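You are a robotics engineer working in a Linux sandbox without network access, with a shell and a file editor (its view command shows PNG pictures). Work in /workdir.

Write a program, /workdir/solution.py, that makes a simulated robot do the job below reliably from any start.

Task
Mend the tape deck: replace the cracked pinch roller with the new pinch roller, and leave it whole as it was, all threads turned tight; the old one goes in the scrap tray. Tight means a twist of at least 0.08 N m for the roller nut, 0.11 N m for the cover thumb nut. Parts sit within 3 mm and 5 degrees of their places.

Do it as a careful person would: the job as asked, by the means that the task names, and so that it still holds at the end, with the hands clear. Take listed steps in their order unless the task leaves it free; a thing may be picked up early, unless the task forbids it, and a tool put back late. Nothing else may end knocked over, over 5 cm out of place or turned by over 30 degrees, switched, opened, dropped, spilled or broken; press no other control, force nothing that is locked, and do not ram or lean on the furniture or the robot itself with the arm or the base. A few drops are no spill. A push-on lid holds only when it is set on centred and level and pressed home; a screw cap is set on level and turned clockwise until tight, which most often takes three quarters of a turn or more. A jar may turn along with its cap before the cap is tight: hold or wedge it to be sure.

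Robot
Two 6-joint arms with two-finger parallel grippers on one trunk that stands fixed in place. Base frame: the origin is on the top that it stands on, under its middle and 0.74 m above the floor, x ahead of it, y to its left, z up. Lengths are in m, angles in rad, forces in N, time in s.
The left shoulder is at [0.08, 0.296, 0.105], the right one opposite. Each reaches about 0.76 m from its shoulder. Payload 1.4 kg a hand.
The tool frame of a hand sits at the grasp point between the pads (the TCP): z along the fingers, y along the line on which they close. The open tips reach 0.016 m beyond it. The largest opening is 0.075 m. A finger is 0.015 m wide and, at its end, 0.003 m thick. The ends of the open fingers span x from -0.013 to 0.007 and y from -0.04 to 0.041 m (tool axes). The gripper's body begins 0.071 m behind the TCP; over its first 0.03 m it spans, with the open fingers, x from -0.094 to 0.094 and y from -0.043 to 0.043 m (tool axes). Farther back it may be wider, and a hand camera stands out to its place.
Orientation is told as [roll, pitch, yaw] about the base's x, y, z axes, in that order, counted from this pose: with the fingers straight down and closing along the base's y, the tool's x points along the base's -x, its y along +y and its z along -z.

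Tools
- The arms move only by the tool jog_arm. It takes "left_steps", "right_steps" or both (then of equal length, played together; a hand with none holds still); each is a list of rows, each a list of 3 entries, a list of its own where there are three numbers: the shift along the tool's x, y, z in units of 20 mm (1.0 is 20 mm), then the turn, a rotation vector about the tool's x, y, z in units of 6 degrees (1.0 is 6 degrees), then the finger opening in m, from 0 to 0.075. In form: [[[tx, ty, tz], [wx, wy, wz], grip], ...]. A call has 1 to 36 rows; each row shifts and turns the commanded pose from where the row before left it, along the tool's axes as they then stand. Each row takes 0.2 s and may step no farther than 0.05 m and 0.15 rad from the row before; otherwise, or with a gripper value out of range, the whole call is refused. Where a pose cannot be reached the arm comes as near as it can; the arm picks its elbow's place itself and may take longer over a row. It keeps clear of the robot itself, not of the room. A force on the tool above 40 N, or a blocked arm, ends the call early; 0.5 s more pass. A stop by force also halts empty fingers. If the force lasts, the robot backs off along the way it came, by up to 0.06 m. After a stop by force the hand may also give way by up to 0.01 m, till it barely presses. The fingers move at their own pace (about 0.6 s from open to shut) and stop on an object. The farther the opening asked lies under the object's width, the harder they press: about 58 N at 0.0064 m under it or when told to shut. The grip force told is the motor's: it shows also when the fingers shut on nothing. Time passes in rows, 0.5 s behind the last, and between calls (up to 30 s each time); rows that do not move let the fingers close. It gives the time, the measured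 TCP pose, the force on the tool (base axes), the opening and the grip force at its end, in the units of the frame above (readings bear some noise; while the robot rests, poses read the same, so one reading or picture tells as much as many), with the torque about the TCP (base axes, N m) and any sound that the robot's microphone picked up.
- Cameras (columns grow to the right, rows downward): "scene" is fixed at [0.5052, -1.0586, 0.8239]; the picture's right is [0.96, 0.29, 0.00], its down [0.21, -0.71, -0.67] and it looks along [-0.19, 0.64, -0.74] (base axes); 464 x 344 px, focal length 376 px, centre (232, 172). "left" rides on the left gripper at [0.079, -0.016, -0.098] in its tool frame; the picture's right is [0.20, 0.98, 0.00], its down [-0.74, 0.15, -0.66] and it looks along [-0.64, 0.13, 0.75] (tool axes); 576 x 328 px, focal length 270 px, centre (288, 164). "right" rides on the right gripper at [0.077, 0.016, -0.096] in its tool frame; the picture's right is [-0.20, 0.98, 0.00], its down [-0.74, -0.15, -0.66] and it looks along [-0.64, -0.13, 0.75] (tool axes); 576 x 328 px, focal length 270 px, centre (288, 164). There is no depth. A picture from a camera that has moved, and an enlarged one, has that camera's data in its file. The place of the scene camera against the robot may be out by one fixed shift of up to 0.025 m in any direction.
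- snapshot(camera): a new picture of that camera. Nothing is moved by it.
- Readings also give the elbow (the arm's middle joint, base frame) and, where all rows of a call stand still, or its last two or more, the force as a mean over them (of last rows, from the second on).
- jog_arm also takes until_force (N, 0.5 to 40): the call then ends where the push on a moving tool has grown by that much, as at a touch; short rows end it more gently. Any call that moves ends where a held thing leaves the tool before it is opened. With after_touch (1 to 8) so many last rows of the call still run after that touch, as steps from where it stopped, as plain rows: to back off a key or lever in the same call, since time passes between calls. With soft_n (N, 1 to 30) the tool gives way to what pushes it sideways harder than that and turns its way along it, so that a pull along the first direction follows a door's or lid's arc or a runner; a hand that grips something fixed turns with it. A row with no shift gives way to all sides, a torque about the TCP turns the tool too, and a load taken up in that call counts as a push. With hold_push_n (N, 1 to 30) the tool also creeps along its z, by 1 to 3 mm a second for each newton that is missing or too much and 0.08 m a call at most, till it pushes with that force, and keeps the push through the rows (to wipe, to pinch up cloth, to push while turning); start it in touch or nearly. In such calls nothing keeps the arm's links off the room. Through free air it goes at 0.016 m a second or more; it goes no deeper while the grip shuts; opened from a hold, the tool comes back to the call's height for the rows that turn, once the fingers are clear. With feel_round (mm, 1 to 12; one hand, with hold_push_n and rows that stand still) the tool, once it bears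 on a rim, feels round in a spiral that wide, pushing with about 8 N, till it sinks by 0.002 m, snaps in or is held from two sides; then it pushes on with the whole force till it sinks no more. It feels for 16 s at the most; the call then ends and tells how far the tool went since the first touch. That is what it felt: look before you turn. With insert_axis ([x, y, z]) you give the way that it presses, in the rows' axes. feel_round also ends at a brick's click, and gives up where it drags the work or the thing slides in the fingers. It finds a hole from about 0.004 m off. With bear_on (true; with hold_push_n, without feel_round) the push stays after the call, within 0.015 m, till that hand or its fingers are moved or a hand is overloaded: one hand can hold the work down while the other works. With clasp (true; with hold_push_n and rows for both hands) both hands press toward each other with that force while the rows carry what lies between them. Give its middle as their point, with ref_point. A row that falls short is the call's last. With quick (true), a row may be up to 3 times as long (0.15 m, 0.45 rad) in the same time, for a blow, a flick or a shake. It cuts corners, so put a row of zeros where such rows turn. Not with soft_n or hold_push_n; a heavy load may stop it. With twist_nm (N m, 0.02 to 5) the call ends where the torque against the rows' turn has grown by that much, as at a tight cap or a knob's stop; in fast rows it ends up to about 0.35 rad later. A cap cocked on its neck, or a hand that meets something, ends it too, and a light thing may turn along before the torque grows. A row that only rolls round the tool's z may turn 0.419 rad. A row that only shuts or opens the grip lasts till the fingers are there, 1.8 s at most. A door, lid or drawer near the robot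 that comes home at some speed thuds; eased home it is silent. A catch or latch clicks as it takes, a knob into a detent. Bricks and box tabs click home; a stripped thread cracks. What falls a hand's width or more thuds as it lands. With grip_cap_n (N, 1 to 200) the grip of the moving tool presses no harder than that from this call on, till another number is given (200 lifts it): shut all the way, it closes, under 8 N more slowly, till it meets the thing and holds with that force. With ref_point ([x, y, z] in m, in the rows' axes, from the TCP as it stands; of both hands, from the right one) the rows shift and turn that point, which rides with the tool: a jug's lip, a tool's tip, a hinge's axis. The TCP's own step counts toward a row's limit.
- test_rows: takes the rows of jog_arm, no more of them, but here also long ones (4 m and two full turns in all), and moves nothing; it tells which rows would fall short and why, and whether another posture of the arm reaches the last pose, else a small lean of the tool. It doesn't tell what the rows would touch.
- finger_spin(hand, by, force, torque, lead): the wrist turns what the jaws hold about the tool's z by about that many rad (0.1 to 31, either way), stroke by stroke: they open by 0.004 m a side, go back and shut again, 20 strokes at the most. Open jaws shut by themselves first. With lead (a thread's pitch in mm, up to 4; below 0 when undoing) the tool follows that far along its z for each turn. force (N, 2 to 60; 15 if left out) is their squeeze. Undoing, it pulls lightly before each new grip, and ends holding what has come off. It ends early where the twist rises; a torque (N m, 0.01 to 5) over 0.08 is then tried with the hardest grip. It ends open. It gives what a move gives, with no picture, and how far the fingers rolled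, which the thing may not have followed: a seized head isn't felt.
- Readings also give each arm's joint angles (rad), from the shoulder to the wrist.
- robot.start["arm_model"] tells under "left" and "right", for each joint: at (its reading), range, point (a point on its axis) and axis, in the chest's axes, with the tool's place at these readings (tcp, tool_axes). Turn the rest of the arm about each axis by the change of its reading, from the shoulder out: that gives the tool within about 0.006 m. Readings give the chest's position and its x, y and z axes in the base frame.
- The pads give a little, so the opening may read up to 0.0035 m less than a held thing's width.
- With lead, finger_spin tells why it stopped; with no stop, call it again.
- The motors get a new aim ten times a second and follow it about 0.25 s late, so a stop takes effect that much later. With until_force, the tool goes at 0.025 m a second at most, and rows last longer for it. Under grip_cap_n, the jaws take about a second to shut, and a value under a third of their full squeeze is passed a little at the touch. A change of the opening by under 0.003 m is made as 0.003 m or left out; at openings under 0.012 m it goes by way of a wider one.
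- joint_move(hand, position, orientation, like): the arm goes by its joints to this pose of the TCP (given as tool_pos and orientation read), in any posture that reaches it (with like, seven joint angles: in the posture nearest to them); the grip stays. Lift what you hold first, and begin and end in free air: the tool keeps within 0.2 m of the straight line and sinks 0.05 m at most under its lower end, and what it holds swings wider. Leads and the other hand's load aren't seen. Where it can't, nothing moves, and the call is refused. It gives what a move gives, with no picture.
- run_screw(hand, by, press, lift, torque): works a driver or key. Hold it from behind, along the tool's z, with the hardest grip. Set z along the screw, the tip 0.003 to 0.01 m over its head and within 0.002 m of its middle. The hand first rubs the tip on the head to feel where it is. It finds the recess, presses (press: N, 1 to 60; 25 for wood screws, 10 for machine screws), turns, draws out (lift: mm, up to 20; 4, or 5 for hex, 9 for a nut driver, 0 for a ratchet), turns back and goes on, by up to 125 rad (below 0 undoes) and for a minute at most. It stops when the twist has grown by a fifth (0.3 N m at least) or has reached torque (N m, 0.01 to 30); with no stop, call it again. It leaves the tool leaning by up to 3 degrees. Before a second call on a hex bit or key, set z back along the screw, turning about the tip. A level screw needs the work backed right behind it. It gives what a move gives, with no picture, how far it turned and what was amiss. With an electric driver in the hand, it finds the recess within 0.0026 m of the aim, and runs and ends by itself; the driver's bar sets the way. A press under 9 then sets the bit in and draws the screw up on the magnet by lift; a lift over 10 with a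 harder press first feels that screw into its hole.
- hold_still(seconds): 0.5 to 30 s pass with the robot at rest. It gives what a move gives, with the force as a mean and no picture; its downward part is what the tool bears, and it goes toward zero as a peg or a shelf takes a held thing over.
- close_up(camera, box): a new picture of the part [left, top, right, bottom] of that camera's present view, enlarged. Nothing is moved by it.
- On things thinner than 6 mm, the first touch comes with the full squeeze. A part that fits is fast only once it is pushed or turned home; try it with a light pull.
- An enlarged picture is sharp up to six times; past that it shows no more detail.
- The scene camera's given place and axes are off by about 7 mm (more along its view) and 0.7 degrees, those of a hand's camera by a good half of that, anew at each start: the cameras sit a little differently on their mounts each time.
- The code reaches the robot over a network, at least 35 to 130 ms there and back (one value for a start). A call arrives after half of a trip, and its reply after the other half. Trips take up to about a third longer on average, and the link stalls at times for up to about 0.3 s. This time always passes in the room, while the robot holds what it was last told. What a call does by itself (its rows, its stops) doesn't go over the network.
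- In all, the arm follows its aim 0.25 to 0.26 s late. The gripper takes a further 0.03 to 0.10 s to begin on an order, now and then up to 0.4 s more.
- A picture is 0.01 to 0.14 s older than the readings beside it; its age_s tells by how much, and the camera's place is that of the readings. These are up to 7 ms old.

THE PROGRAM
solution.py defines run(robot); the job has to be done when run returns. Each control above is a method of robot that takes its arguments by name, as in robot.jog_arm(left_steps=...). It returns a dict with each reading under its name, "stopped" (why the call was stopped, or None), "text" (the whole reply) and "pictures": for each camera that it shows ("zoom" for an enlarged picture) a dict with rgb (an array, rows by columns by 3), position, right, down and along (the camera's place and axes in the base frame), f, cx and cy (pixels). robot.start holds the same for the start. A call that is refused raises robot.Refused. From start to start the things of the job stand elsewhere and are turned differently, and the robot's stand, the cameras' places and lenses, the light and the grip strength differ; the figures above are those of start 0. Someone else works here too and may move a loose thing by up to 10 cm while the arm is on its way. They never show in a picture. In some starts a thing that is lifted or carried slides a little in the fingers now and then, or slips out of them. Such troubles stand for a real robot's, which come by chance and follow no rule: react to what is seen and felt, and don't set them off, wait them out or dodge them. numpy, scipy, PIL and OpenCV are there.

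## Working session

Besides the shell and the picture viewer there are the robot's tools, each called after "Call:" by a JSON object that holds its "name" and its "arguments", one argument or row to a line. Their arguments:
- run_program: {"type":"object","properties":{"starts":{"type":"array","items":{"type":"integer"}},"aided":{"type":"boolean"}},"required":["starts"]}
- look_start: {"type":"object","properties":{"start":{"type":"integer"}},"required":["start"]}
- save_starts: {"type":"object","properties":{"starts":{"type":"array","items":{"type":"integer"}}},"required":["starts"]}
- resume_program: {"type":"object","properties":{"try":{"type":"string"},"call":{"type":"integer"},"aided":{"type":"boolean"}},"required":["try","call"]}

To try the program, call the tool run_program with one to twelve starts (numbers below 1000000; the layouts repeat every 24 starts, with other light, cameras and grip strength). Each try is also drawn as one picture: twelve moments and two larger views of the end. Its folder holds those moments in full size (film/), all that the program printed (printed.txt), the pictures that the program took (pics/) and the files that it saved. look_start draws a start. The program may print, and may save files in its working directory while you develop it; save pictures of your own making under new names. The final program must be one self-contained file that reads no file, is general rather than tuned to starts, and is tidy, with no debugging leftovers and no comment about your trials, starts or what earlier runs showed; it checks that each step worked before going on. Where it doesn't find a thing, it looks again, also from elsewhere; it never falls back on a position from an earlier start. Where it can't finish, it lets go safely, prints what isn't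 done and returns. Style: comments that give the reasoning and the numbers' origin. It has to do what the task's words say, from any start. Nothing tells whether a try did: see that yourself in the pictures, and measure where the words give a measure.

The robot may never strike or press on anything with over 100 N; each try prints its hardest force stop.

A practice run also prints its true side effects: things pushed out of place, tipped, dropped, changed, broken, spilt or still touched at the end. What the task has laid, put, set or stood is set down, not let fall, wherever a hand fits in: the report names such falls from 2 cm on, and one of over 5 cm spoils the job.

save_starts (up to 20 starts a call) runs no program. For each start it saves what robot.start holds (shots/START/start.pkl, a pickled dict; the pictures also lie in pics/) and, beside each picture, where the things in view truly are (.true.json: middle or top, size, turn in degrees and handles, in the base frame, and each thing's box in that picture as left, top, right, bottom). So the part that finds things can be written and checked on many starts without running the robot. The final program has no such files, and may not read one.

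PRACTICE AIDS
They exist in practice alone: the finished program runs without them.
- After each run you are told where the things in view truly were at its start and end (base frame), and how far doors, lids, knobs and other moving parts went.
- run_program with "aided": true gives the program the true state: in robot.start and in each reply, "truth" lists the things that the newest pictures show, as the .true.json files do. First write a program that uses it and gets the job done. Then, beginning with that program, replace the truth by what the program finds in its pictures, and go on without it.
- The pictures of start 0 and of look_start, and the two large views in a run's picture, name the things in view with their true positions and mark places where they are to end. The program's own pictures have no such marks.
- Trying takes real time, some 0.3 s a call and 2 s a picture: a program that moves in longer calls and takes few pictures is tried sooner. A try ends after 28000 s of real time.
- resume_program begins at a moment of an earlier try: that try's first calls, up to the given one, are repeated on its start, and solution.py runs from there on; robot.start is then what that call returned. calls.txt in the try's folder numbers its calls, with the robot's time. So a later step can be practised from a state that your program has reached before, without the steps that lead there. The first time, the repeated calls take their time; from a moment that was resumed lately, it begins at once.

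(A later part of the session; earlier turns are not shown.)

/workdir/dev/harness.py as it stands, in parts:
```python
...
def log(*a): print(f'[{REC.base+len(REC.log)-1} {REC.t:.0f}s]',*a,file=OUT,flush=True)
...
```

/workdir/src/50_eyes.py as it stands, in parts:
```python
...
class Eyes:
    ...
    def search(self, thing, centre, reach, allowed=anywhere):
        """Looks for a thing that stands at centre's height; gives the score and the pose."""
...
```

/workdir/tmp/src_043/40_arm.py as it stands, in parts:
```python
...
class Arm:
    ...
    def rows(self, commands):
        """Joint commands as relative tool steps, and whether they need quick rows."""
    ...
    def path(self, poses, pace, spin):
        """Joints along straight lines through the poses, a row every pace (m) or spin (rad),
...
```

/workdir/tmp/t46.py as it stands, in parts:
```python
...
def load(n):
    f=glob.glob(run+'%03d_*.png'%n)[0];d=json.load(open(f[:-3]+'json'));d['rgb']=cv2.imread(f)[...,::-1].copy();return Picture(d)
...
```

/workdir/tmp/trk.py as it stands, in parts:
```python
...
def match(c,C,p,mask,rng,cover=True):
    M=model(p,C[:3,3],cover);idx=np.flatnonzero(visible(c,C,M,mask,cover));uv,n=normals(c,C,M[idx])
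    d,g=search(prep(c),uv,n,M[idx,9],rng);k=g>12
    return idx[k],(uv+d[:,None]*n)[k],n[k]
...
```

```bash
cd /workdir; cat > tmp/t60.py <<'E'
import sys,re,glob
run=sys.argv[1]
for d in sorted(glob.glob(f'runs/{run}_start*')):
    try: L=open(d+'/trace.txt').read().splitlines()
    except Exception as e: print(d,'no trace'); continue
    print('####',d)
    sec=None;rows=[]
    def flush():
        if not rows: return
        if sec.startswith('TEST'):
            m=[float(r[0]) for r in rows]; y=[float(r[2]) for r in rows]
            # moment when nut first turned by 2 degrees
            print('  ',sec,'n',len(m),'max %.2f'%max(m),'nut turned',y[0]-y[-1],' M:',' '.join('%.2f'%v for v in m[:16]))
        else:
            print('  ',sec,' | '.join(rows))
    last=None
    for l in L:
        m=re.match(r'\[(\d+) \d+s\] (.*)',l)
        if not m: continue
        n,t=int(m[1]),m[2]
        if t.startswith('====='):
            flush(); sec=t[6:]; rows=[]; last=None
        elif t.startswith('TT '): rows.append(t.split()[1:])
        elif t.startswith('wrench'):
            ys=re.findall(r"\], (-?[\d.]+), \d+\)",t)
            x=float(re.search(r'p \[\s*(-?[\d.]+)',t)[1])
            s=t.split()[1][1:] if not t.split()[1].startswith('-') else '0'
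            if last is not None and n==last+1: rows[-1]+=' '+s
            else: rows.append(('L' if x<-50 else 'R' if x>50 else 'M')+'('+','.join(y.split('.')[0] for y in ys)+') '+s)
            last=n
    flush()
E
python3 tmp/t60.py 047 | cut -c1-420
```

```text
#### runs/047_start278
   10 screw on the roller nut M(-152) .33 .45
   TEST roller nut n 5 max 0.37 nut turned 1.0  M: 0.00 0.14 0.25 0.32 0.37
   12 screw on the left thumb nut L(-173,-163) .16 .20 .28 .34
   13 screw on the right thumb nut R(177,177) .13 .16 .21 .26 .21 .19 .16 .03 .04 .22 .31 .36
   14 tighten the thumb nuts in turn L(177,161) .09 .20 .31 .38 | R(174,161) .02 .05 .03 .06 .06 .06 .08 .13 .08 .05 .11 .07 .15 | L(174,106) .00 .14 .28 .31 | R(173,105) .31 .29
   TEST left thumb nut n 16 max 0.28 nut turned 2.0  M: -0.06 0.16 0.11 0.14 0.06 0.01 0.03 0.04 0.06 0.16 0.16 0.28 0.23 0.23 0.24 0.15
   TEST right thumb nut n 8 max 0.34 nut turned 1.0  M: 0.05 0.29 0.29 0.32 0.33 0.29 0.26 0.34
#### runs/047_start284
#### runs/047_start287
   10 screw on the roller nut M(168) .10 .32 .48
   TEST roller nut n 15 max 0.34 nut turned 1.0  M: -0.12 -0.05 0.03 0.13 0.17 0.19 0.26 0.19 0.29 0.33 0.28 0.29 0.24 0.31 0.34
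   12 screw on the left thumb nut L(177,-163) .00 .17 .33 .30
   13 screw on the right thumb nut R(175,177) .18 .17 .21 .21 .14 .05 .00 .08 .32 .29
   14 tighten the thumb nuts in turn L(176,166) 0 .10 .20 .32 .31 | R(174,166) .11 .22 .27 .28
   TEST left thumb nut n 16 max 0.23 nut turned 2.0  M: -0.05 0.05 0.04 0.00 0.01 0.03 0.08 0.12 0.14 0.16 0.21 0.14 0.15 0.23 0.21 0.18
   TEST right thumb nut n 16 max 0.11 nut turned 19.0  M: -0.04 -0.03 -0.01 0.01 0.03 0.02 0.11 0.08 0.09 0.07 0.08 0.10 0.10 0.01 0.08 0.10
#### runs/047_start288
   10 screw on the roller nut M(-127) .01 .07 .22 .36
   TEST roller nut n 16 max 0.28 nut turned 1.0  M: 0.00 0.10 0.07 0.09 0.00 0.00 0.01 0.13 0.18 0.25 0.21 0.21 0.25 0.19 0.26 0.28
   12 screw on the left thumb nut L(-171,-163) .17 .22 .27 .22 .17 .09 .09 0 0 .17 .29 .28
   13 screw on the right thumb nut R(-180,-147) .08 .00 .01 .05 .04 .03 .06 .01 .04 .04 .05 .06 .03 .06 .05 .08 .03 .09 .08 .09 .10 .20 .10 .02 0 .17 .20 .24 .25
   14 tighten the thumb nuts in turn L(-180,110) .09 .25 .29 | R(178,110) .17 .10 .04 0 .18 .27 .30
   TEST left thumb nut n 16 max 0.25 nut turned 3.0  M: -0.06 -0.05 0.00 0.09 0.12 0.13 0.19 0.18 0.18 0.19 0.17 0.17 0.23 0.13 0.24 0.25
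   TEST right thumb nut n 16 max 0.30 nut turned 10.0  M: 0.08 0.22 0.29 0.30 0.26 0.26 0.25 0.27 0.13 0.06 0.06 0.08 0.15 0.13 0.09 0.08
#### runs/047_start289
   10 screw on the roller nut M(-145) .32 .30
   TEST roller nut n 3 max 0.40 nut turned 0.0  M: 0.15 0.30 0.40
   12 screw on the left thumb nut L(-174,-164) .16 .18 .19 .34 .23 .26 .23 .13 .09 .03 .03 .27 .31
   13 screw on the right thumb nut R(174,173) .20 .18 .24 .25
   14 tighten the thumb nuts in turn L(174,165) .06 .09 .18 .25 .26 | R(173,165) .08 .29 .29
   TEST left thumb nut n 16 max 0.21 nut turned 2.0  M: -0.05 0.15 0.16 0.09 0.04 0.05 -0.01 -0.05 0.03 0.17 0.17 0.16 0.17 0.16 0.14 0.21
   TEST right thumb nut n 16 max 0.22 nut turned 3.0  M: -0.08 0.07 -0.01 0.10 0.19 0.18 0.22 0.14 0.17 0.20 0.20 0.18 0.16 0.15 0.18 0.20
#### runs/047_start290
   10 screw on the roller nut M(-137) .24 .11 0 .00 .36 .43
   TEST roller nut n 16 max 0.28 nut turned 0.0  M: 0.03 0.24 0.27 0.24 0.17 0.28 0.23 0.22 0.20 0.20 0.21 0.18 0.15 0.12 0.13 0.06
   12 screw on the left thumb nut L(-173,-180) .18 .20 .23 .29 .26
   13 screw on the right thumb nut R(175,132) .23 .36 .35
   14 tighten the thumb nuts in turn L(175,131) 0 .18 .33 .35 | R(173,131) .17 .27 .31
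   TEST left thumb nut n 16 max 0.20 nut turned 1.0  M: -0.04 0.04 0.02 -0.02 0.02 0.01 0.04 0.11 0.16 0.14 0.15 0.18 0.16 0.19 0.20 0.13
   TEST right thumb nut n 16 max 0.28 nut turned 2.0  M: -0.07 0.00 0.10 0.09 0.18 0.14 0.25 0.23 0.17 0.15 0.24 0.24 0.16 0.28 0.15 0.16
#### runs/047_start291
   10 screw on the roller nut M(174) .44 .40
   TEST roller nut n 5 max 0.36 nut turned 0.0  M: 0.03 0.28 0.30 0.32 0.36
   12 screw on the left thumb nut L(-171,-136) .11 .15 .25 .19 .21 .17 .06 .06 .01 .16 .27 .29
   13 screw on the right thumb nut R(178,-160) .08 .23 .27 .32
   14 tighten the thumb nuts in turn L(178,-165) .09 .17 .31 .27 | R(176,-165) .03 .10 .27 .33
   TEST left thumb nut n 16 max 0.23 nut turned 2.0  M: -0.01 0.04 0.03 0.02 0.07 0.08 0.22 0.17 0.16 0.15 0.14 0.17 0.20 0.18 0.18 0.23
   TEST right thumb nut n 16 max 0.25 nut turned 3.0  M: 0.00 0.11 0.11 0.05 0.01 -0.01 0.10 0.10 0.16 0.19 0.19 0.18 0.24 0.20 0.25 0.17
#### runs/047_start292
   10 screw on the roller nut M(159) .05 .04 .18 .33 .36
   TEST roller nut n 16 max 0.34 nut turned 0.0  M: -0.02 0.06 0.11 0.16 0.03 0.05 -0.02 0.02 0.07 0.09 0.18 0.20 0.26 0.30 0.23 0.34
   12 screw on the left thumb nut L(-174,-156) .15 .19 .24 .25
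   13 screw on the right thumb nut R(177,-179) .11 .16 .13 .01 .06 .18 .25 .31
   14 tighten the thumb nuts in turn L(177,171) .03 .24 .37 | R(175,169) .39 .32
   TEST left thumb nut n 16 max 0.24 nut turned 3.0  M: -0.01 0.02 -0.04 0.06 0.07 0.12 0.16 0.21 0.22 0.24 0.20 0.19 0.23 0.17 0.20 0.17
   TEST right thumb nut n 16 max 0.30 nut turned 5.0  M: -0.06 0.14 0.22 0.22 0.19 0.21 0.18 0.21 0.20 0.21 0.24 0.23 0.25 0.29 0.27 0.30
#### runs/047_start293
   10 screw on the roller nut M(-162) 0 .04 .26 .28
   TEST roller nut n 16 max 0.31 nut turned 0.0  M: -0.03 0.13 0.13 0.05 0.02 -0.05 -0.03 0.03 0.10 0.10 0.17 0.22 0.22 0.29 0.31 0.28
   12 screw on the left thumb nut L(-171,173) .14 .18 .23 .27 .15 .10 .04 .01 .06 .20 .31 .33
   13 screw on the right thumb nut R(178,152) .12 .07 .01 .13 .15 .20 .23 .24 .27
   14 tighten the thumb nuts in turn L(178,138) .04 .18 .31 .31 | R(176,137) .33 .28
   TEST left thumb nut n 16 max 0.27 nut turned 2.0  M: -0.03 0.01 -0.04 0.00 0.11 0.09 0.18 0.14 0.19 0.23 0.17 0.16 0.27 0.20 0.16 0.20
   TEST right thumb nut n 16 max 0.25 nut turned 5.0  M: 0.00 0.20 0.21 0.23 0.25 0.23 0.20 0.22 0.20 0.21 0.22 0.21 0.20 0.23 0.24 0.14
#### runs/047_start294
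   10 screw on the roller nut M(-159) 0 .19 .43 .52
   TEST roller nut n 16 max 0.31 nut turned 0.0  M: -0.08 0.05 0.07 0.10 0.06 0.11 0.12 0.21 0.19 0.20 0.26 0.23 0.15 0.22 0.19 0.31
   12 screw on the left thumb nut L(-177,-140) .21 .19 .23 .27 .32
   13 screw on the right thumb nut R(173,-157) .09 .19 .18 .22 .23 .29 .39
   14 tighten the thumb nuts in turn L(173,-176) .14 .01 .20 .35 .33 | R(170,-177) .24 .23 .18 .12 .05 .13 .33 .39
   TEST left thumb nut n 16 max 0.26 nut turned 1.0  M: -0.04 0.15 0.26 0.18 0.15 0.11 0.17 0.14 0.13 0.07 0.04 0.03 0.06 0.09 0.11 0.17
   TEST right thumb nut n 16 max 0.24 nut turned -356.0  M: 0.04 0.18 0.19 0.18 0.17 0.23 0.24 0.23 0.21 0.21 0.23 0.24 0.21 0.21 0.22 0.21
#### runs/047_start307
   10 screw on the roller nut M(-132) .17 0 .08 .38 .36
   TEST roller nut n 16 max 0.23 nut turned 0.0  M: -0.05 0.15 0.19 0.16 0.15 0.08 0.13 0.06 0.10 0.03 0.06 0.05 0.11 0.19 0.23 0.23
   12 screw on the left thumb nut L(121,179) .22 .21 .15 .14 .08 .06 .04 .24 .26
   13 screw on the right thumb nut R(114,166) .08 .09 .13 .20 .23 .30 .31
   14 tighten the thumb nuts in turn L(112,145) .25 .30 | R(110,140) .07 .10 .07 .05 .07 .10 .07 .08 .11 .07 .11 .15 .13 | L(109,86) .15 .36 .41 | R(107,86) 0 .13 .34 .37
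   TEST left thumb nut n 16 max 0.28 nut turned 3.0  M: -0.01 0.08 0.08 0.11 0.12 0.21 0.19 0.17 0.22 0.17 0.21 0.25 0.26 0.17 0.28 0.22
   TEST right thumb nut n 16 max 0.30 nut turned 0.0  M: -0.03 0.12 0.08 0.02 0.04 0.07 0.07 0.10 0.15 0.21 0.20 0.20 0.27 0.27 0.23 0.30
#### runs/047_start331
   10 screw on the roller nut M(-139) .31 .18 .12 0 .11 .36 .42
   TEST roller nut n 7 max 0.35 nut turned 0.0  M: -0.01 0.31 0.28 0.33 0.32 0.31 0.35
   12 screw on the left thumb nut L(124,-81) .12 .11 .12 .04 0 .17 .26 .25
   13 screw on the right thumb nut R(117,-102) .12 .04 .00 .10 .21 .22 .24 .29
   14 tighten the thumb nuts in turn L(115,-113) .30 .29 | R(112,-118) .09 .06 .11 .14 .12 .16 .11 .16 .15 .13 .16 .21 .10 | L(112,-172) .28 .31 | R(110,-172) .08 .03 .09 .29 .38
   TEST left thumb nut n 16 max 0.25 nut turned 4.0  M: 0.01 0.18 0.17 0.20 0.12 0.18 0.21 0.18 0.20 0.20 0.17 0.19 0.17 0.22 0.20 0.25
   TEST right thumb nut n 16 max 0.23 nut turned 0.0  M: 0.00 0.19 0.21 0.23 0.21 0.19 0.23 0.22 0.13 0.17 0.15 0.11 0.12 0.07 0.07 0.02
```

```bash
cd /workdir; ls runs/047_start287
```

```text
calls.txt
film
film.png
log.pkl
pics
printed.txt
s0.pkl
s1.pkl
s10.pkl
s11.pkl
s12.pkl
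s13.pkl
s14.pkl
s2.pkl
s3.pkl
s4.pkl
s5.pkl
s6.pkl
s7.pkl
s8.pkl
s9.pkl
solution.py
trace.txt
```

```bash
cd /workdir; awk '/===== 13/{f=1} f' runs/047_start287/trace.txt | grep -v "pulse\|lined\|  look\|gauge" | cut -c1-260 | tail -90
```

```text
[677 1086s] turned 2.03 err [-0.5  1.8 -1. ] yaw -101.1 tilt [0.4 0.1] F -0.4 -0.7 1.5 M 0.09 0.03 0.03 w 21.5 16.5
[679 1092s] back err [-0.3 -0.4 -1.1] yaw 141.7 tilt [-0.  -0.1] F -0.2 -0.1 -0.1 M -0.03 0.02 -0.01 w 36.6 0.0
[681 1092s]   fit right thumb nut 0.81 63/78 [ 69.9   0.3 113.7] d [-0.2 -0.1 -0.1] [-0. -0. -0.] 
[681 1092s] [('cover thu', [0.249, -0.331, 0.116], 175.0, 0), ('cover thu', [0.348, -0.43, 0.12], -180.0, 0)]
[683 1099s] turned 2.70 err [-0.7  1.3 -1. ] yaw -101.5 tilt [0.9 0.5] F -0.4 0.1 1.5 M 0.02 -0.02 -0.02 w 22.1 15.3
[685 1104s] back err [-0.1 -0.5 -1.4] yaw 141.7 tilt [ 0.1 -0.1] F 0.1 0.5 -0.6 M -0.03 -0.02 0.0 w 37.0 0.0
[687 1104s]   fit right thumb nut 0.90 70/78 [ 69.9   0.2 113.3] d [-0.2 -0.2  0.2] [ 0. -0.  0.] 
[687 1104s] [('cover thu', [0.249, -0.331, 0.116], 175.0, 0), ('cover thu', [0.348, -0.43, 0.119], -64.0, 0)]
[689 1111s] turned 3.38 err [-0.6  1.7 -1.6] yaw -102.1 tilt [0.9 0.5] F -0.3 0.3 1.7 M 0.04 -0.05 -0.02 w 22.1 16.5
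[691 1117s] back err [-0.4  0.1 -2.1] yaw 141.9 tilt [ 0.  -0.1] F -0.3 1.0 0.0 M 0.03 -0.02 0.04 w 37.0 0.2
[694 1118s]   fit right thumb nut 0.82 64/78 [ 69.8   0.3 112.7] d [-0.3 -0.1 -0.1] [-0. -0.  0.] 
[694 1118s] [('cover thu', [0.249, -0.331, 0.116], 175.0, 0), ('cover thu', [0.348, -0.43, 0.119], 53.0, 0)]
[696 1126s] turned 4.06 err [-0.8 -0.2 -0.8] yaw -102.2 tilt [0.3 0.8] F -0.4 -0.4 0.4 M 0.04 0.04 -0.01 w 21.5 15.6
[698 1132s] back err [-0.3 -0.5 -1.2] yaw 141.8 tilt [-0.   0.1] F -0.1 0.3 0.1 M -0.01 0.03 0.0 w 37.3 0.1
[700 1132s]   fit right thumb nut 0.87 68/78 [ 69.9   0.3 112.2] d [-0.2 -0.1  0.1] [-0. -0.  0.] 
[700 1132s] [('cover thu', [0.249, -0.331, 0.116], 175.0, 0), ('cover thu', [0.348, -0.43, 0.118], 175.0, 0)]
[702 1138s] turned 4.73 err [-0.6  0.8 -1.4] yaw -101.1 tilt [0.4 0.4] F 0.2 1.1 0.7 M -0.07 -0.06 0.02 w 21.5 15.1
[704 1144s] back err [ 0.4 -0.2 -0.8] yaw 141.6 tilt [ 0.  -0.1] F -0.4 -0.3 -0.3 M -0.01 -0.02 0.02 w 36.6 0.1
[706 1144s]   fit right thumb nut 0.79 62/78 [ 69.8   0.2 111.7] d [-0.3 -0.2 -0. ] [ 0. -0.  0.] 
[706 1144s] [('cover thu', [0.249, -0.331, 0.116], 175.0, 0), ('cover thu', [0.348, -0.43, 0.118], -69.0, 0)]
[708 1151s] turned 5.41 err [-0.1  1.  -1. ] yaw -101.6 tilt [0.6 0.5] F -0.1 1.3 1.5 M -0.02 -0.01 0.0 w 22.1 15.2
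[710 1157s] back err [ 0.4  0.1 -0.7] yaw 141.7 tilt [ 0.1 -0.1] F 0.8 0.1 0.1 M 0.01 0.02 0.03 w 37.0 0.0
[712 1157s]   fit right thumb nut 0.87 68/78 [ 69.8   0.3 111. ] d [-0.3 -0.1 -0.1] [-0. -0.  0.] 
[712 1157s] [('cover thu', [0.249, -0.331, 0.116], 175.0, 0), ('cover thu', [0.348, -0.43, 0.117], 48.0, 0)]
[714 1163s]    !! jog_arm {'stopped': 'stopped in row 19 (right hand): the torque grew by the amount asked; the commanded pose is now the measured one'}
[714 1163s] turned 6.08 err [-1.  -0.5 -1.2] yaw -98.6 tilt [0.  0.3] F -0.7 -1.0 1.8 M 0.01 0.01 -0.17 w 21.5 15.6
[717 1172s] back err [ 0.4  0.7 -1.6] yaw 141.8 tilt [ 0.3 -0.1] F 0.5 0.1 -0.4 M 0.02 0.02 0.05 w 37.3 0.1
[720 1173s]   fit right thumb nut 0.85 66/78 [ 69.7   0.2 110.6] d [-0.4 -0.2  0.1] [ 0. -0.  0.] 
[720 1173s] [('cover thu', [0.249, -0.331, 0.116], 175.0, 0), ('cover thu', [0.348, -0.43, 0.116], -179.0, 0)]
[722 1177s] back err [ 0.1  0.1 -1.7] yaw 71.5 tilt [0.  0.1] F -0.2 -0.1 0.3 M 0.02 0.0 -0.02 w 37.3 0.1
[726 1182s] wrench 0.18 p [ 69.    0.4 129.8] yaw 67.0 tilt [0.1 0.1] F -0.4 0.2 0.6 M -0.12 0.02 0.18 w 21.5 44.1 [('cover thu', [0.249, -0.331, 0.116], 175.0, 0), ('cover thu', [0.348, -0.43, 0.116], 177.0, 0)]
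[727 1184s] wrench 0.17 p [ 69.    0.5 129.8] yaw 62.9 tilt [-0.1  0.3] F -0.2 -0.5 0.6 M 0.01 0.05 0.17 w 21.5 43.7 [('cover thu', [0.249, -0.331, 0.116], 175.0, 0), ('cover thu', [0.348, -0.43, 0.116], 173.0, 0)]
[728 1185s] wrench 0.21 p [ 68.9   0.7 129.6] yaw 59.1 tilt [-0.3  0.5] F -1.0 -0.1 1.1 M 0.08 0.02 0.21 w 21.8 43.7 [('cover thu', [0.249, -0.331, 0.116], 175.0, 0), ('cover thu', [0.348, -0.43, 0.116], 169.0, 0)]
[729 1187s] wrench 0.21 p [ 69.2   1.  129.6] yaw 55.2 tilt [-0.4  0.6] F 0.0 -0.9 -0.4 M 0.05 0.1 0.21 w 21.8 44.3 [('cover thu', [0.249, -0.331, 0.116], 175.0, 0), ('cover thu', [0.348, -0.43, 0.116], 169.0, 0)]
[730 1188s] wrench 0.14 p [ 69.8   1.4 129.6] yaw 50.9 tilt [-0.4  0.6] F -0.7 -0.2 -0.4 M 0.03 -0.01 0.14 w 21.8 45.0 [('cover thu', [0.249, -0.331, 0.116], 175.0, 0), ('cover thu', [0.348, -0.43, 0.116], 169.0, 0)]
[731 1190s] wrench 0.05 p [ 70.4   1.8 129.5] yaw 46.0 tilt [-0.4  0.6] F 0.2 -0.2 1.0 M 0.08 0.0 0.05 w 21.8 44.6 [('cover thu', [0.249, -0.331, 0.116], 175.0, 0), ('cover thu', [0.348, -0.43, 0.116], 169.0, 0)]
[732 1191s] wrench 0.00 p [ 70.4   1.7 129.5] yaw 40.5 tilt [-0.4  0.5] F -0.3 0.0 0.2 M -0.09 0.03 0.0 w 21.5 42.0 [('cover thu', [0.249, -0.331, 0.116], 175.0, 0), ('cover thu', [0.348, -0.43, 0.116], 169.0, 0)]
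[733 1193s] wrench 0.08 p [ 70.4   1.5 129.6] yaw 35.3 tilt [-0.4  0.5] F -0.5 0.5 -0.7 M -0.08 -0.04 0.08 w 21.1 40.3 [('cover thu', [0.249, -0.331, 0.116], 175.0, 0), ('cover thu', [0.348, -0.43, 0.116], 169.0, 0)]
[734 1194s] wrench 0.32 p [ 70.3   1.  129.7] yaw 31.4 tilt [-0.4  0.5] F -0.9 0.1 -0.4 M -0.09 0.07 0.32 w 21.1 40.6 [('cover thu', [0.249, -0.331, 0.116], 175.0, 0), ('cover thu', [0.348, -0.43, 0.116], 168.0, 0)]
[735 1196s] wrench 0.29 p [ 70.3   0.9 129.8] yaw 28.2 tilt [-0.4  0.5] F -0.2 -0.6 -0.2 M 0.17 -0.09 0.29 w 21.1 40.4 [('cover thu', [0.249, -0.331, 0.116], 175.0, 0), ('cover thu', [0.348, -0.43, 0.116], 166.0, 0)]
[736 1197s] STATE s13 real 2956
[736 1197s] ===== 14 tighten the thumb nuts in turn
[741 1205s] back err [ 0.3  0.4 -2. ] yaw 87.0 tilt [-0.   0.1] F 0.4 0.1 1.0 M -0.07 0.02 0.01 w 37.0 0.1
[744 1209s] wrench -0.04 p [-70.1   0.9 128.8] yaw 81.4 tilt [ 0.5 -0.3] F 1.0 -1.1 2.6 M 0.11 0.16 -0.04 w 21.1 41.5 [('cover thu', [0.249, -0.331, 0.116], 176.0, 0), ('cover thu', [0.348, -0.43, 0.116], 166.0, 0)]
[745 1210s] wrench 0.10 p [-69.7   1.2 128.7] yaw 76.6 tilt [ 0.3 -0.4] F 0.8 0.6 1.2 M 0.11 0.19 0.1 w 20.8 39.9 [('cover thu', [0.249, -0.331, 0.116], 175.0, 0), ('cover thu', [0.348, -0.43, 0.116], 166.0, 0)]
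[746 1212s] wrench 0.20 p [-69.3   1.6 128.7] yaw 73.2 tilt [ 0.2 -0.4] F 0.6 -0.1 1.0 M 0.16 0.08 0.2 w 21.1 40.6 [('cover thu', [0.249, -0.331, 0.116], 175.0, 0), ('cover thu', [0.348, -0.43, 0.116], 166.0, 0)]
[747 1214s] wrench 0.32 p [-69.1   1.6 128.7] yaw 70.2 tilt [-0.1 -0.2] F 0.3 -2.0 -0.8 M 0.24 0.16 0.32 w 21.5 41.0 [('cover thu', [0.249, -0.331, 0.116], 175.0, 0), ('cover thu', [0.348, -0.43, 0.116], 166.0, 0)]
[748 1215s] wrench 0.31 p [-69.    1.5 128.7] yaw 66.8 tilt [-0.3  0. ] F 0.7 -0.5 -0.1 M 0.26 0.11 0.31 w 21.5 42.8 [('cover thu', [0.249, -0.331, 0.116], 174.0, 0), ('cover thu', [0.348, -0.43, 0.116], 166.0, 0)]
[754 1224s] back err [-1.  -0.1 -0.7] yaw 71.5 tilt [ 0.1 -0.1] F 0.2 0.0 0.1 M 0.02 -0.03 -0.02 w 36.6 0.0
[756 1227s] wrench 0.11 p [ 70.    0.3 127.7] yaw 66.9 tilt [-0.2 -0.4] F 0.1 0.6 0.0 M -0.03 0.09 0.11 w 21.1 39.8 [('cover thu', [0.249, -0.331, 0.116], 174.0, 0), ('cover thu', [0.348, -0.43, 0.116], 166.0, 0)]
[757 1228s] wrench 0.22 p [ 70.1   0.7 127.8] yaw 63.3 tilt [-0.3 -0.3] F 0.3 -1.1 0.0 M -0.05 0.04 0.22 w 21.1 40.1 [('cover thu', [0.249, -0.331, 0.116], 174.0, 0), ('cover thu', [0.348, -0.43, 0.116], 166.0, 0)]
[758 1230s] wrench 0.27 p [ 70.3   0.9 127.7] yaw 60.1 tilt [-0.5 -0.1] F -0.2 -1.1 -0.7 M 0.13 0.12 0.27 w 21.1 40.3 [('cover thu', [0.249, -0.331, 0.116], 174.0, 0), ('cover thu', [0.348, -0.43, 0.116], 164.0, 0)]
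[759 1231s] wrench 0.28 p [ 70.2   0.7 127.7] yaw 56.9 tilt [-0.8  0.2] F 0.3 -1.2 -0.2 M 0.22 0.07 0.28 w 21.5 41.3 [('cover thu', [0.249, -0.331, 0.116], 174.0, 0), ('cover thu', [0.348, -0.43, 0.116], 163.0, 0)]
[760 1232s] STATE s14 real 3048
[760 1232s] ===== TEST left thumb nut
[765 1240s] back err [ 0.1  0.2 -2.1] yaw 87.0 tilt [ 0.3 -0.2] F -0.5 -0.1 0.9 M 0.0 -0.05 -0.05 w 37.3 0.0
[768 1242s] TT -0.05 87.0 174.0
[770 1243s] TT 0.05 85.4 174.0
[772 1245s] TT 0.04 83.7 174.0
[774 1246s] TT 0.00 81.6 174.0
[776 1248s] TT 0.01 79.4 174.0
[778 1250s] TT 0.03 77.6 174.0
[780 1251s] TT 0.08 76.1 174.0
[782 1253s] TT 0.12 74.9 174.0
[784 1254s] TT 0.14 74.2 174.0
[786 1256s] TT 0.16 73.7 173.0
[788 1258s] TT 0.21 73.2 173.0
[790 1259s] TT 0.14 72.7 173.0
[792 1261s] TT 0.15 72.3 173.0
[794 1262s] TT 0.23 71.9 172.0
[796 1264s] TT 0.21 71.4 172.0
[798 1266s] TT 0.18 71.0 172.0
[800 1268s] ===== TEST right thumb nut
[805 1276s] back err [-0.2  1.4 -1.4] yaw 71.6 tilt [ 0.1 -0. ] F -0.1 -0.5 0.1 M 0.01 0.01 0.01 w 37.0 0.0
[807 1277s] TT -0.04 71.7 163.0
[809 1278s] TT -0.03 69.5 163.0
[811 1280s] TT -0.01 67.6 162.0
[813 1282s] TT 0.01 65.9 160.0
[815 1283s] TT 0.03 64.1 159.0
[817 1285s] TT 0.02 62.4 158.0
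[819 1286s] TT 0.11 60.8 156.0
[821 1288s] TT 0.08 59.0 155.0
[823 1290s] TT 0.09 57.4 153.0
[825 1291s] TT 0.07 55.8 152.0
[827 1293s] TT 0.08 54.2 151.0
[829 1295s] TT 0.10 52.6 150.0
[831 1296s] TT 0.10 51.0 148.0
[833 1298s] TT 0.01 49.5 147.0
[835 1299s] TT 0.08 47.9 145.0
[837 1301s] TT 0.10 46.6 144.0
```

```bash
cd /workdir; ls shots/0 shots/0/pics | head -20; python3 - <<'E'
import json,glob
print(open(glob.glob('shots/0/pics/*scene*.true.json')[0]).read()[:2500])
E
cat runs/047_start287/printed.txt | head -40; cat dev/harness.py
```

```text
shots/0:
pics
start.pkl

shots/0/pics:
000_left.json
000_left.png
000_left.true.json
000_right.json
000_right.png
000_right.true.json
000_scene.json
000_scene.png
000_scene.true.json
{"time_s": 0.0, "things": [{"name": "new pinch roller", "centre": [0.117, -0.137, 0.007], "size": [0.032, 0.03, 0.013], "yaw": -136.0, "tilt": 0, "foot_top_z": [0.0, 0.013], "box": [195, 105, 205, 114]}, {"name": "head cover", "centre": [0.298, -0.38, 0.089], "size": [0.172, 0.056, 0.041], "yaw": -45.0, "tilt": 0, "foot_top_z": [0.069, 0.11], "box": [207, 125, 255, 181]}, {"name": "cover thumb nut", "centre": [0.249, -0.331, 0.116], "size": [0.023, 0.022, 0.013], "yaw": -45.0, "tilt": 0, "foot_top_z": [0.11, 0.123], "box": [214, 125, 222, 133]}, {"name": "cover thumb nut", "centre": [0.348, -0.43, 0.116], "size": [0.023, 0.022, 0.013], "yaw": -77.0, "tilt": 0, "foot_top_z": [0.11, 0.123], "box": [238, 157, 247, 165]}, {"name": "deck scrap", "top": [0.442, -0.64, 0.004], "size": [0.122, 0.092], "yaw": -82.0}, {"name": "tape deck", "centre": [0.361, -0.318, 0.062], "size": [0.364, 0.274, 0.123], "yaw": -45.0, "tilt": 0, "foot_top_z": [0.0, 0.123], "box": [187, 98, 335, 225]}, {"name": "scrap tray", "centre": [0.442, -0.64, 0.013], "size": [0.13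, 0.1, 0.025], "yaw": -82.0, "tilt": 0, "foot_top_z": [0.0, 0.025], "box": [231, 233, 279, 292]}, {"name": "leaflet", "centre": [0.55, -0.099, 0.133], "size": [0.42, 0.193, 0.265], "yaw": -43.0, "tilt": 0, "foot_top_z": [0.0, 0.265], "box": [268, 19, 423, 182]}]}


# ======== dev harness
import pickle, time, traceback
np.set_printoptions(precision=1, suppress=True, linewidth=250)
OUT=open('trace.txt','w')
class Rec:
    def __init__(s,r): s.r=r;s.start=r.start;s.Refused=r.Refused;s.log=[('start',{},r.start)];s.t=0;s.base=0
    def __getattr__(s,name):
        def f(**k):
            r=getattr(s.r,name)(**k);s.t=r.get('time',s.t)
            s.log.append((name,k,dict(r,state=JOB and (JOB.hand.arm.pose(),JOB.hand.eyes.tool_view,JOB.hand.arm.opening))))
            ex={a:v for a,v in r.items() if not a.startswith(('left_','right_','chest','text','pictures','truth','time','right joints allow','taken','stopped in','stops so')) and v is not None and name not in('close_up','test_rows')}
            if ex: log('   !!',name,str(ex)[:250])
            return r
        return f
    def save(s): pickle.dump(s.log,open('log.pkl','wb'))
REC=None;JOB=None;T0=time.time()
def truth(robot,key='nut'):
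    for n,k,r in robot.log[::-1]:
        if 'truth' in r: return [(t['name'][:9],t['centre'],t['yaw'],t['tilt']) for t in r['truth'] if key in t['name'] and 'centre' in t]
def log(*a): print(f'[{REC.base+len(REC.log)-1} {REC.t:.0f}s]',*a,file=OUT,flush=True)
def show(arm,tag,target=None,*more):
    P=arm.pose();r=arm.reading
    tilt=np.degrees(turn_vector(P[:3,:3]@upright((0,0,0),yaw_of(P))[:3,:3].T))[:2]
    log(tag,*(('p',P[:3,3]*1e3) if target is None else('err',difference(P,target)[:3]*1e3)),'yaw %.1f'%np.degrees(yaw_of(P)),'tilt',tilt,'F',*r['right_ft_force'],'M',*r['right_moment'],'w %.1f'%(arm.opening*1e3),r['right_grip_force'],*more)
import io
class Pick(pickle.Pickler):
    def persistent_id(s,o):
        if o is REC: return 'robot'
        if isinstance(o,type) and o.__name__ in CLASSES: return o.__name__
class Unpick(pickle.Unpickler):
    def persistent_load(s,p): return REC if p=='robot' else globals()[p]
CLASSES='Job Arm Eyes Kinematics Ring Cover Nut Hand Picture'.split()
def savestate(name,job):
    with open(name+'.pkl','wb') as f: Pick(f).dump((job,REC.base+len(REC.log)-1))
    log('STATE',name,'real %.0f'%(time.time()-T0))
def loadstate(f):
    global JOB
    JOB,REC.base=Unpick(open('/workdir/runs/'+f+'.pkl','rb')).load();return JOB
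def fresh(robot):
    global JOB
    JOB=Job(robot);return JOB
def dosteps(job,a=0,b=99):
    for i,(name,step) in list(enumerate(job.steps()))[a:b]:
        log('=====',i,name);step();savestate('s%d'%i,job)
def run(robot):
    global REC
    REC=Rec(robot)
    try: main(REC)
    except Exception:
        log(traceback.format_exc()[-900:]);print('EXC',traceback.format_exc().splitlines()[-1])
    finally: REC.save()
```

```bash
cd /workdir; python3 - <<'E'
import json,glob
for s in range(24):
    f=glob.glob(f'shots/{s}/pics/*scene*.true.json')
    if not f: continue
    T=json.load(open(f[0]))['things']
    print(s,[(t['yaw'],t['tilt']) for t in T if t['name']=='tape deck'],[(t['centre'],t['yaw'],t['foot_top_z']) for t in T if 'thumb' in t['name']],[(t['centre'],t['yaw'],t['foot_top_z']) for t in T if 'head cover' in t['name']])
E
python3 - <<'E'
import pickle,glob
import sys
sys.path.insert(0,'/workdir')
for d in sorted(glob.glob('/workdir/runs/047_start*')):
    class U(pickle.Unpickler):
        def find_class(s,m,n):
            try: return super().find_class(m,n)
            except Exception: return type(n,(),{})
    L=U(open(d+'/log.pkl','rb')).load()
    tr=[r['truth'] for n,k,r in L if 'truth' in r]
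    def pick(T): return [(t['name'][:6],t['yaw'],t['centre'],t['foot_top_z']) for t in T if 'thumb' in t['name'] or 'head cover' in t['name']]
    print(d[-3:],int(d.split('start')[1])%24,'start',[(p[1]) for p in pick(tr[0])],'end',pick(tr[-1]))
    print('   sounds',[(i,r.get('sound')) for i,(n,k,r) in enumerate(L) if r.get('sound')][:10])
E
```

```text
0 [(-45.0, 0)] [([0.249, -0.331, 0.116], -45.0, [0.11, 0.123]), ([0.348, -0.43, 0.116], -77.0, [0.11, 0.123])] [([0.298, -0.38, 0.089], -45.0, [0.069, 0.11])]
1 [(-45.0, 0)] [([0.249, -0.331, 0.116], -45.0, [0.11, 0.123]), ([0.348, -0.43, 0.116], -45.0, [0.11, 0.123])] [([0.298, -0.38, 0.09], -45.0, [0.069, 0.11])]
2 [(-45.0, 0)] [([0.249, -0.331, 0.116], -45.0, [0.11, 0.123]), ([0.348, -0.43, 0.117], -29.0, [0.11, 0.123])] [([0.298, -0.381, 0.09], -45.0, [0.069, 0.11])]
3 [(-46.0, 0)] [([0.248, -0.332, 0.116], -46.0, [0.11, 0.123]), ([0.346, -0.432, 0.117], 15.0, [0.11, 0.123])] [([0.297, -0.382, 0.09], -46.0, [0.069, 0.11])]
4 [(-46.0, 0)] [([0.248, -0.332, 0.116], -46.0, [0.11, 0.123]), ([0.346, -0.432, 0.117], 72.0, [0.11, 0.123])] [([0.297, -0.382, 0.09], -46.0, [0.069, 0.11])]
5 [(-45.0, 0)] [([0.249, -0.332, 0.116], -45.0, [0.11, 0.123]), ([0.347, -0.431, 0.117], 17.0, [0.11, 0.123])] [([0.298, -0.381, 0.09], -45.0, [0.069, 0.11])]
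6 [(-45.0, 0)] [([0.249, -0.331, 0.116], -45.0, [0.11, 0.123]), ([0.348, -0.43, 0.116], -45.0, [0.11, 0.123])] [([0.298, -0.38, 0.09], -45.0, [0.069, 0.11])]
7 [(-45.0, 0)] [([0.249, -0.331, 0.116], -45.0, [0.11, 0.123]), ([0.348, -0.43, 0.116], -69.0, [0.11, 0.123])] [([0.298, -0.38, 0.09], -45.0, [0.069, 0.11])]
8 [(-45.0, 0)] [([0.249, -0.331, 0.116], -45.0, [0.11, 0.123]), ([0.348, -0.43, 0.116], -75.0, [0.11, 0.123])] [([0.298, -0.38, 0.089], -45.0, [0.069, 0.11])]
9 [(-45.0, 0)] [([0.249, -0.331, 0.116], -45.0, [0.11, 0.123]), ([0.348, -0.43, 0.116], -45.0, [0.11, 0.123])] [([0.298, -0.381, 0.09], -45.0, [0.069, 0.11])]
10 [(-45.0, 0)] [([0.249, -0.331, 0.116], -45.0, [0.11, 0.123]), ([0.348, -0.43, 0.116], -45.0, [0.11, 0.123])] [([0.298, -0.38, 0.09], -45.0, [0.069, 0.11])]
11 [(-45.0, 0)] [([0.248, -0.331, 0.116], -45.0, [0.11, 0.123]), ([0.347, -0.431, 0.116], -82.0, [0.11, 0.123])] [([0.298, -0.381, 0.089], -45.0, [0.069, 0.11])]
12 [(-45.0, 0)] [([0.249, -0.331, 0.116], -45.0, [0.11, 0.123]), ([0.348, -0.43, 0.116], -45.0, [0.11, 0.123])] [([0.298, -0.38, 0.09], -45.0, [0.069, 0.11])]
13 [(-45.0, 0)] [([0.248, -0.332, 0.116], -45.0, [0.11, 0.123]), ([0.347, -0.431, 0.116], -45.0, [0.11, 0.123])] [([0.298, -0.381, 0.09], -45.0, [0.069, 0.11])]
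14 [(-46.0, 0)] [([0.248, -0.332, 0.116], -46.0, [0.11, 0.123]), ([0.345, -0.433, 0.117], 41.0, [0.11, 0.123])] [([0.297, -0.383, 0.09], -46.0, [0.069, 0.11])]
15 [(-46.0, 0)] [([0.248, -0.333, 0.116], -46.0, [0.11, 0.123]), ([0.345, -0.433, 0.117], 30.0, [0.11, 0.123])] [([0.296, -0.383, 0.09], -46.0, [0.069, 0.11])]
17 [(-45.0, 0)] [([0.249, -0.331, 0.116], -45.0, [0.11, 0.123]), ([0.348, -0.43, 0.116], -66.0, [0.11, 0.123])] [([0.298, -0.38, 0.09], -45.0, [0.069, 0.11])]
18 [(-45.0, 0)] [([0.249, -0.331, 0.116], -45.0, [0.11, 0.123]), ([0.347, -0.431, 0.116], -52.0, [0.11, 0.123])] [([0.298, -0.381, 0.09], -45.0, [0.069, 0.11])]
19 [(-45.0, 0)] [([0.249, -0.331, 0.116], -45.0, [0.11, 0.123]), ([0.348, -0.43, 0.116], -65.0, [0.11, 0.123])] [([0.298, -0.38, 0.09], -45.0, [0.069, 0.11])]
20 [(-45.0, 0)] [([0.249, -0.331, 0.116], -45.0, [0.11, 0.123]), ([0.348, -0.43, 0.116], -67.0, [0.11, 0.123])] [([0.298, -0.38, 0.09], -45.0, [0.069, 0.11])]
21 [(-46.0, 0)] [([0.248, -0.332, 0.116], -46.0, [0.11, 0.123]), ([0.346, -0.432, 0.117], 79.0, [0.11, 0.123])] [([0.297, -0.382, 0.09], -46.0, [0.069, 0.11])]
22 [(-45.0, 0)] [([0.249, -0.331, 0.116], -45.0, [0.11, 0.123]), ([0.348, -0.43, 0.116], -62.0, [0.11, 0.123])] [([0.298, -0.38, 0.09], -45.0, [0.069, 0.11])]
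23 [(-45.0, 0)] [([0.249, -0.331, 0.116], -45.0, [0.11, 0.123]), ([0.348, -0.43, 0.116], -45.0, [0.11, 0.123])] [([0.298, -0.38, 0.09], -45.0, [0.069, 0.11])]
278 14 start [-45.0, -45.0, -70.0] end [('head c', -45.0, [0.298, -0.381, 0.089], [0.069, 0.11]), ('cover ', 171.0, [0.249, -0.331, 0.116], [0.11, 0.123]), ('cover ', 104.0, [0.348, -0.43, 0.116], [0.11, 0.123])]
   sounds []
284 20 start [-45.0, -45.0, -71.0] end [('head c', 45.0, [0.392, -0.287, 0.089], [0.068, 0.109]), ('cover ', -148.0, [0.296, -0.29, 0.075], [0.068, 0.081]), ('cover ', -166.0, [0.388, -0.384, 0.075], [0.068, 0.081])]
   sounds []
287 23 start [-45.0, -45.0, -66.0] end [('head c', -46.0, [0.299, -0.382, 0.089], [0.069, 0.11]), ('cover ', 171.0, [0.249, -0.331, 0.116], [0.11, 0.123]), ('cover ', 143.0, [0.348, -0.43, 0.116], [0.11, 0.123])]
   sounds []
288 0 start [-45.0, -45.0, -50.0] end [('head c', -45.0, [0.298, -0.382, 0.089], [0.069, 0.11]), ('cover ', 174.0, [0.249, -0.331, 0.116], [0.11, 0.123]), ('cover ', 98.0, [0.348, -0.43, 0.116], [0.11, 0.123])]
   sounds []
289 1 start [-45.0, -45.0, -45.0] end [('head c', -45.0, [0.298, -0.379, 0.089], [0.069, 0.11]), ('cover ', 171.0, [0.249, -0.331, 0.116], [0.11, 0.123]), ('cover ', 160.0, [0.348, -0.43, 0.116], [0.11, 0.123])]
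   sounds []
290 2 start [-45.0, -45.0, -67.0] end [('head c', -45.0, [0.297, -0.38, 0.089], [0.069, 0.11]), ('cover ', 172.0, [0.249, -0.331, 0.116], [0.11, 0.123]), ('cover ', 127.0, [0.348, -0.43, 0.116], [0.11, 0.123])]
   sounds []
291 3 start [-45.0, -45.0, -41.0] end [('head c', -46.0, [0.298, -0.381, 0.089], [0.069, 0.11]), ('cover ', 173.0, [0.249, -0.331, 0.116], [0.11, 0.123]), ('cover ', -169.0, [0.348, -0.43, 0.116], [0.11, 0.123])]
   sounds []
292 4 start [-45.0, -45.0, -45.0] end [('head c', -45.0, [0.299, -0.381, 0.089], [0.069, 0.11]), ('cover ', 171.0, [0.249, -0.331, 0.116], [0.11, 0.123]), ('cover ', 162.0, [0.348, -0.43, 0.116], [0.11, 0.123])]
   sounds []
293 5 start [-45.0, -45.0, -73.0] end [('head c', -45.0, [0.298, -0.38, 0.089], [0.069, 0.11]), ('cover ', 173.0, [0.249, -0.331, 0.116], [0.11, 0.123]), ('cover ', 130.0, [0.348, -0.43, 0.116], [0.11, 0.123])]
   sounds []
294 6 start [-45.0, -45.0, -45.0] end [('head c', -45.0, [0.299, -0.379, 0.089], [0.069, 0.11]), ('cover ', 169.0, [0.249, -0.331, 0.116], [0.11, 0.123]), ('cover ', 175.0, [0.348, -0.43, 0.116], [0.11, 0.123])]
   sounds []
307 19 start [-45.0, -45.0, -70.0] end [('head c', -45.0, [0.299, -0.381, 0.089], [0.069, 0.11]), ('cover ', 103.0, [0.249, -0.331, 0.116], [0.11, 0.123]), ('cover ', 85.0, [0.348, -0.43, 0.116], [0.11, 0.123])]
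   sounds []
331 19 start [-45.0, -45.0, 15.0] end [('head c', -45.0, [0.297, -0.381, 0.089], [0.069, 0.11]), ('cover ', 106.0, [0.249, -0.331, 0.116], [0.11, 0.123]), ('cover ', -172.0, [0.348, -0.43, 0.116], [0.11, 0.123])]
   sounds []
```

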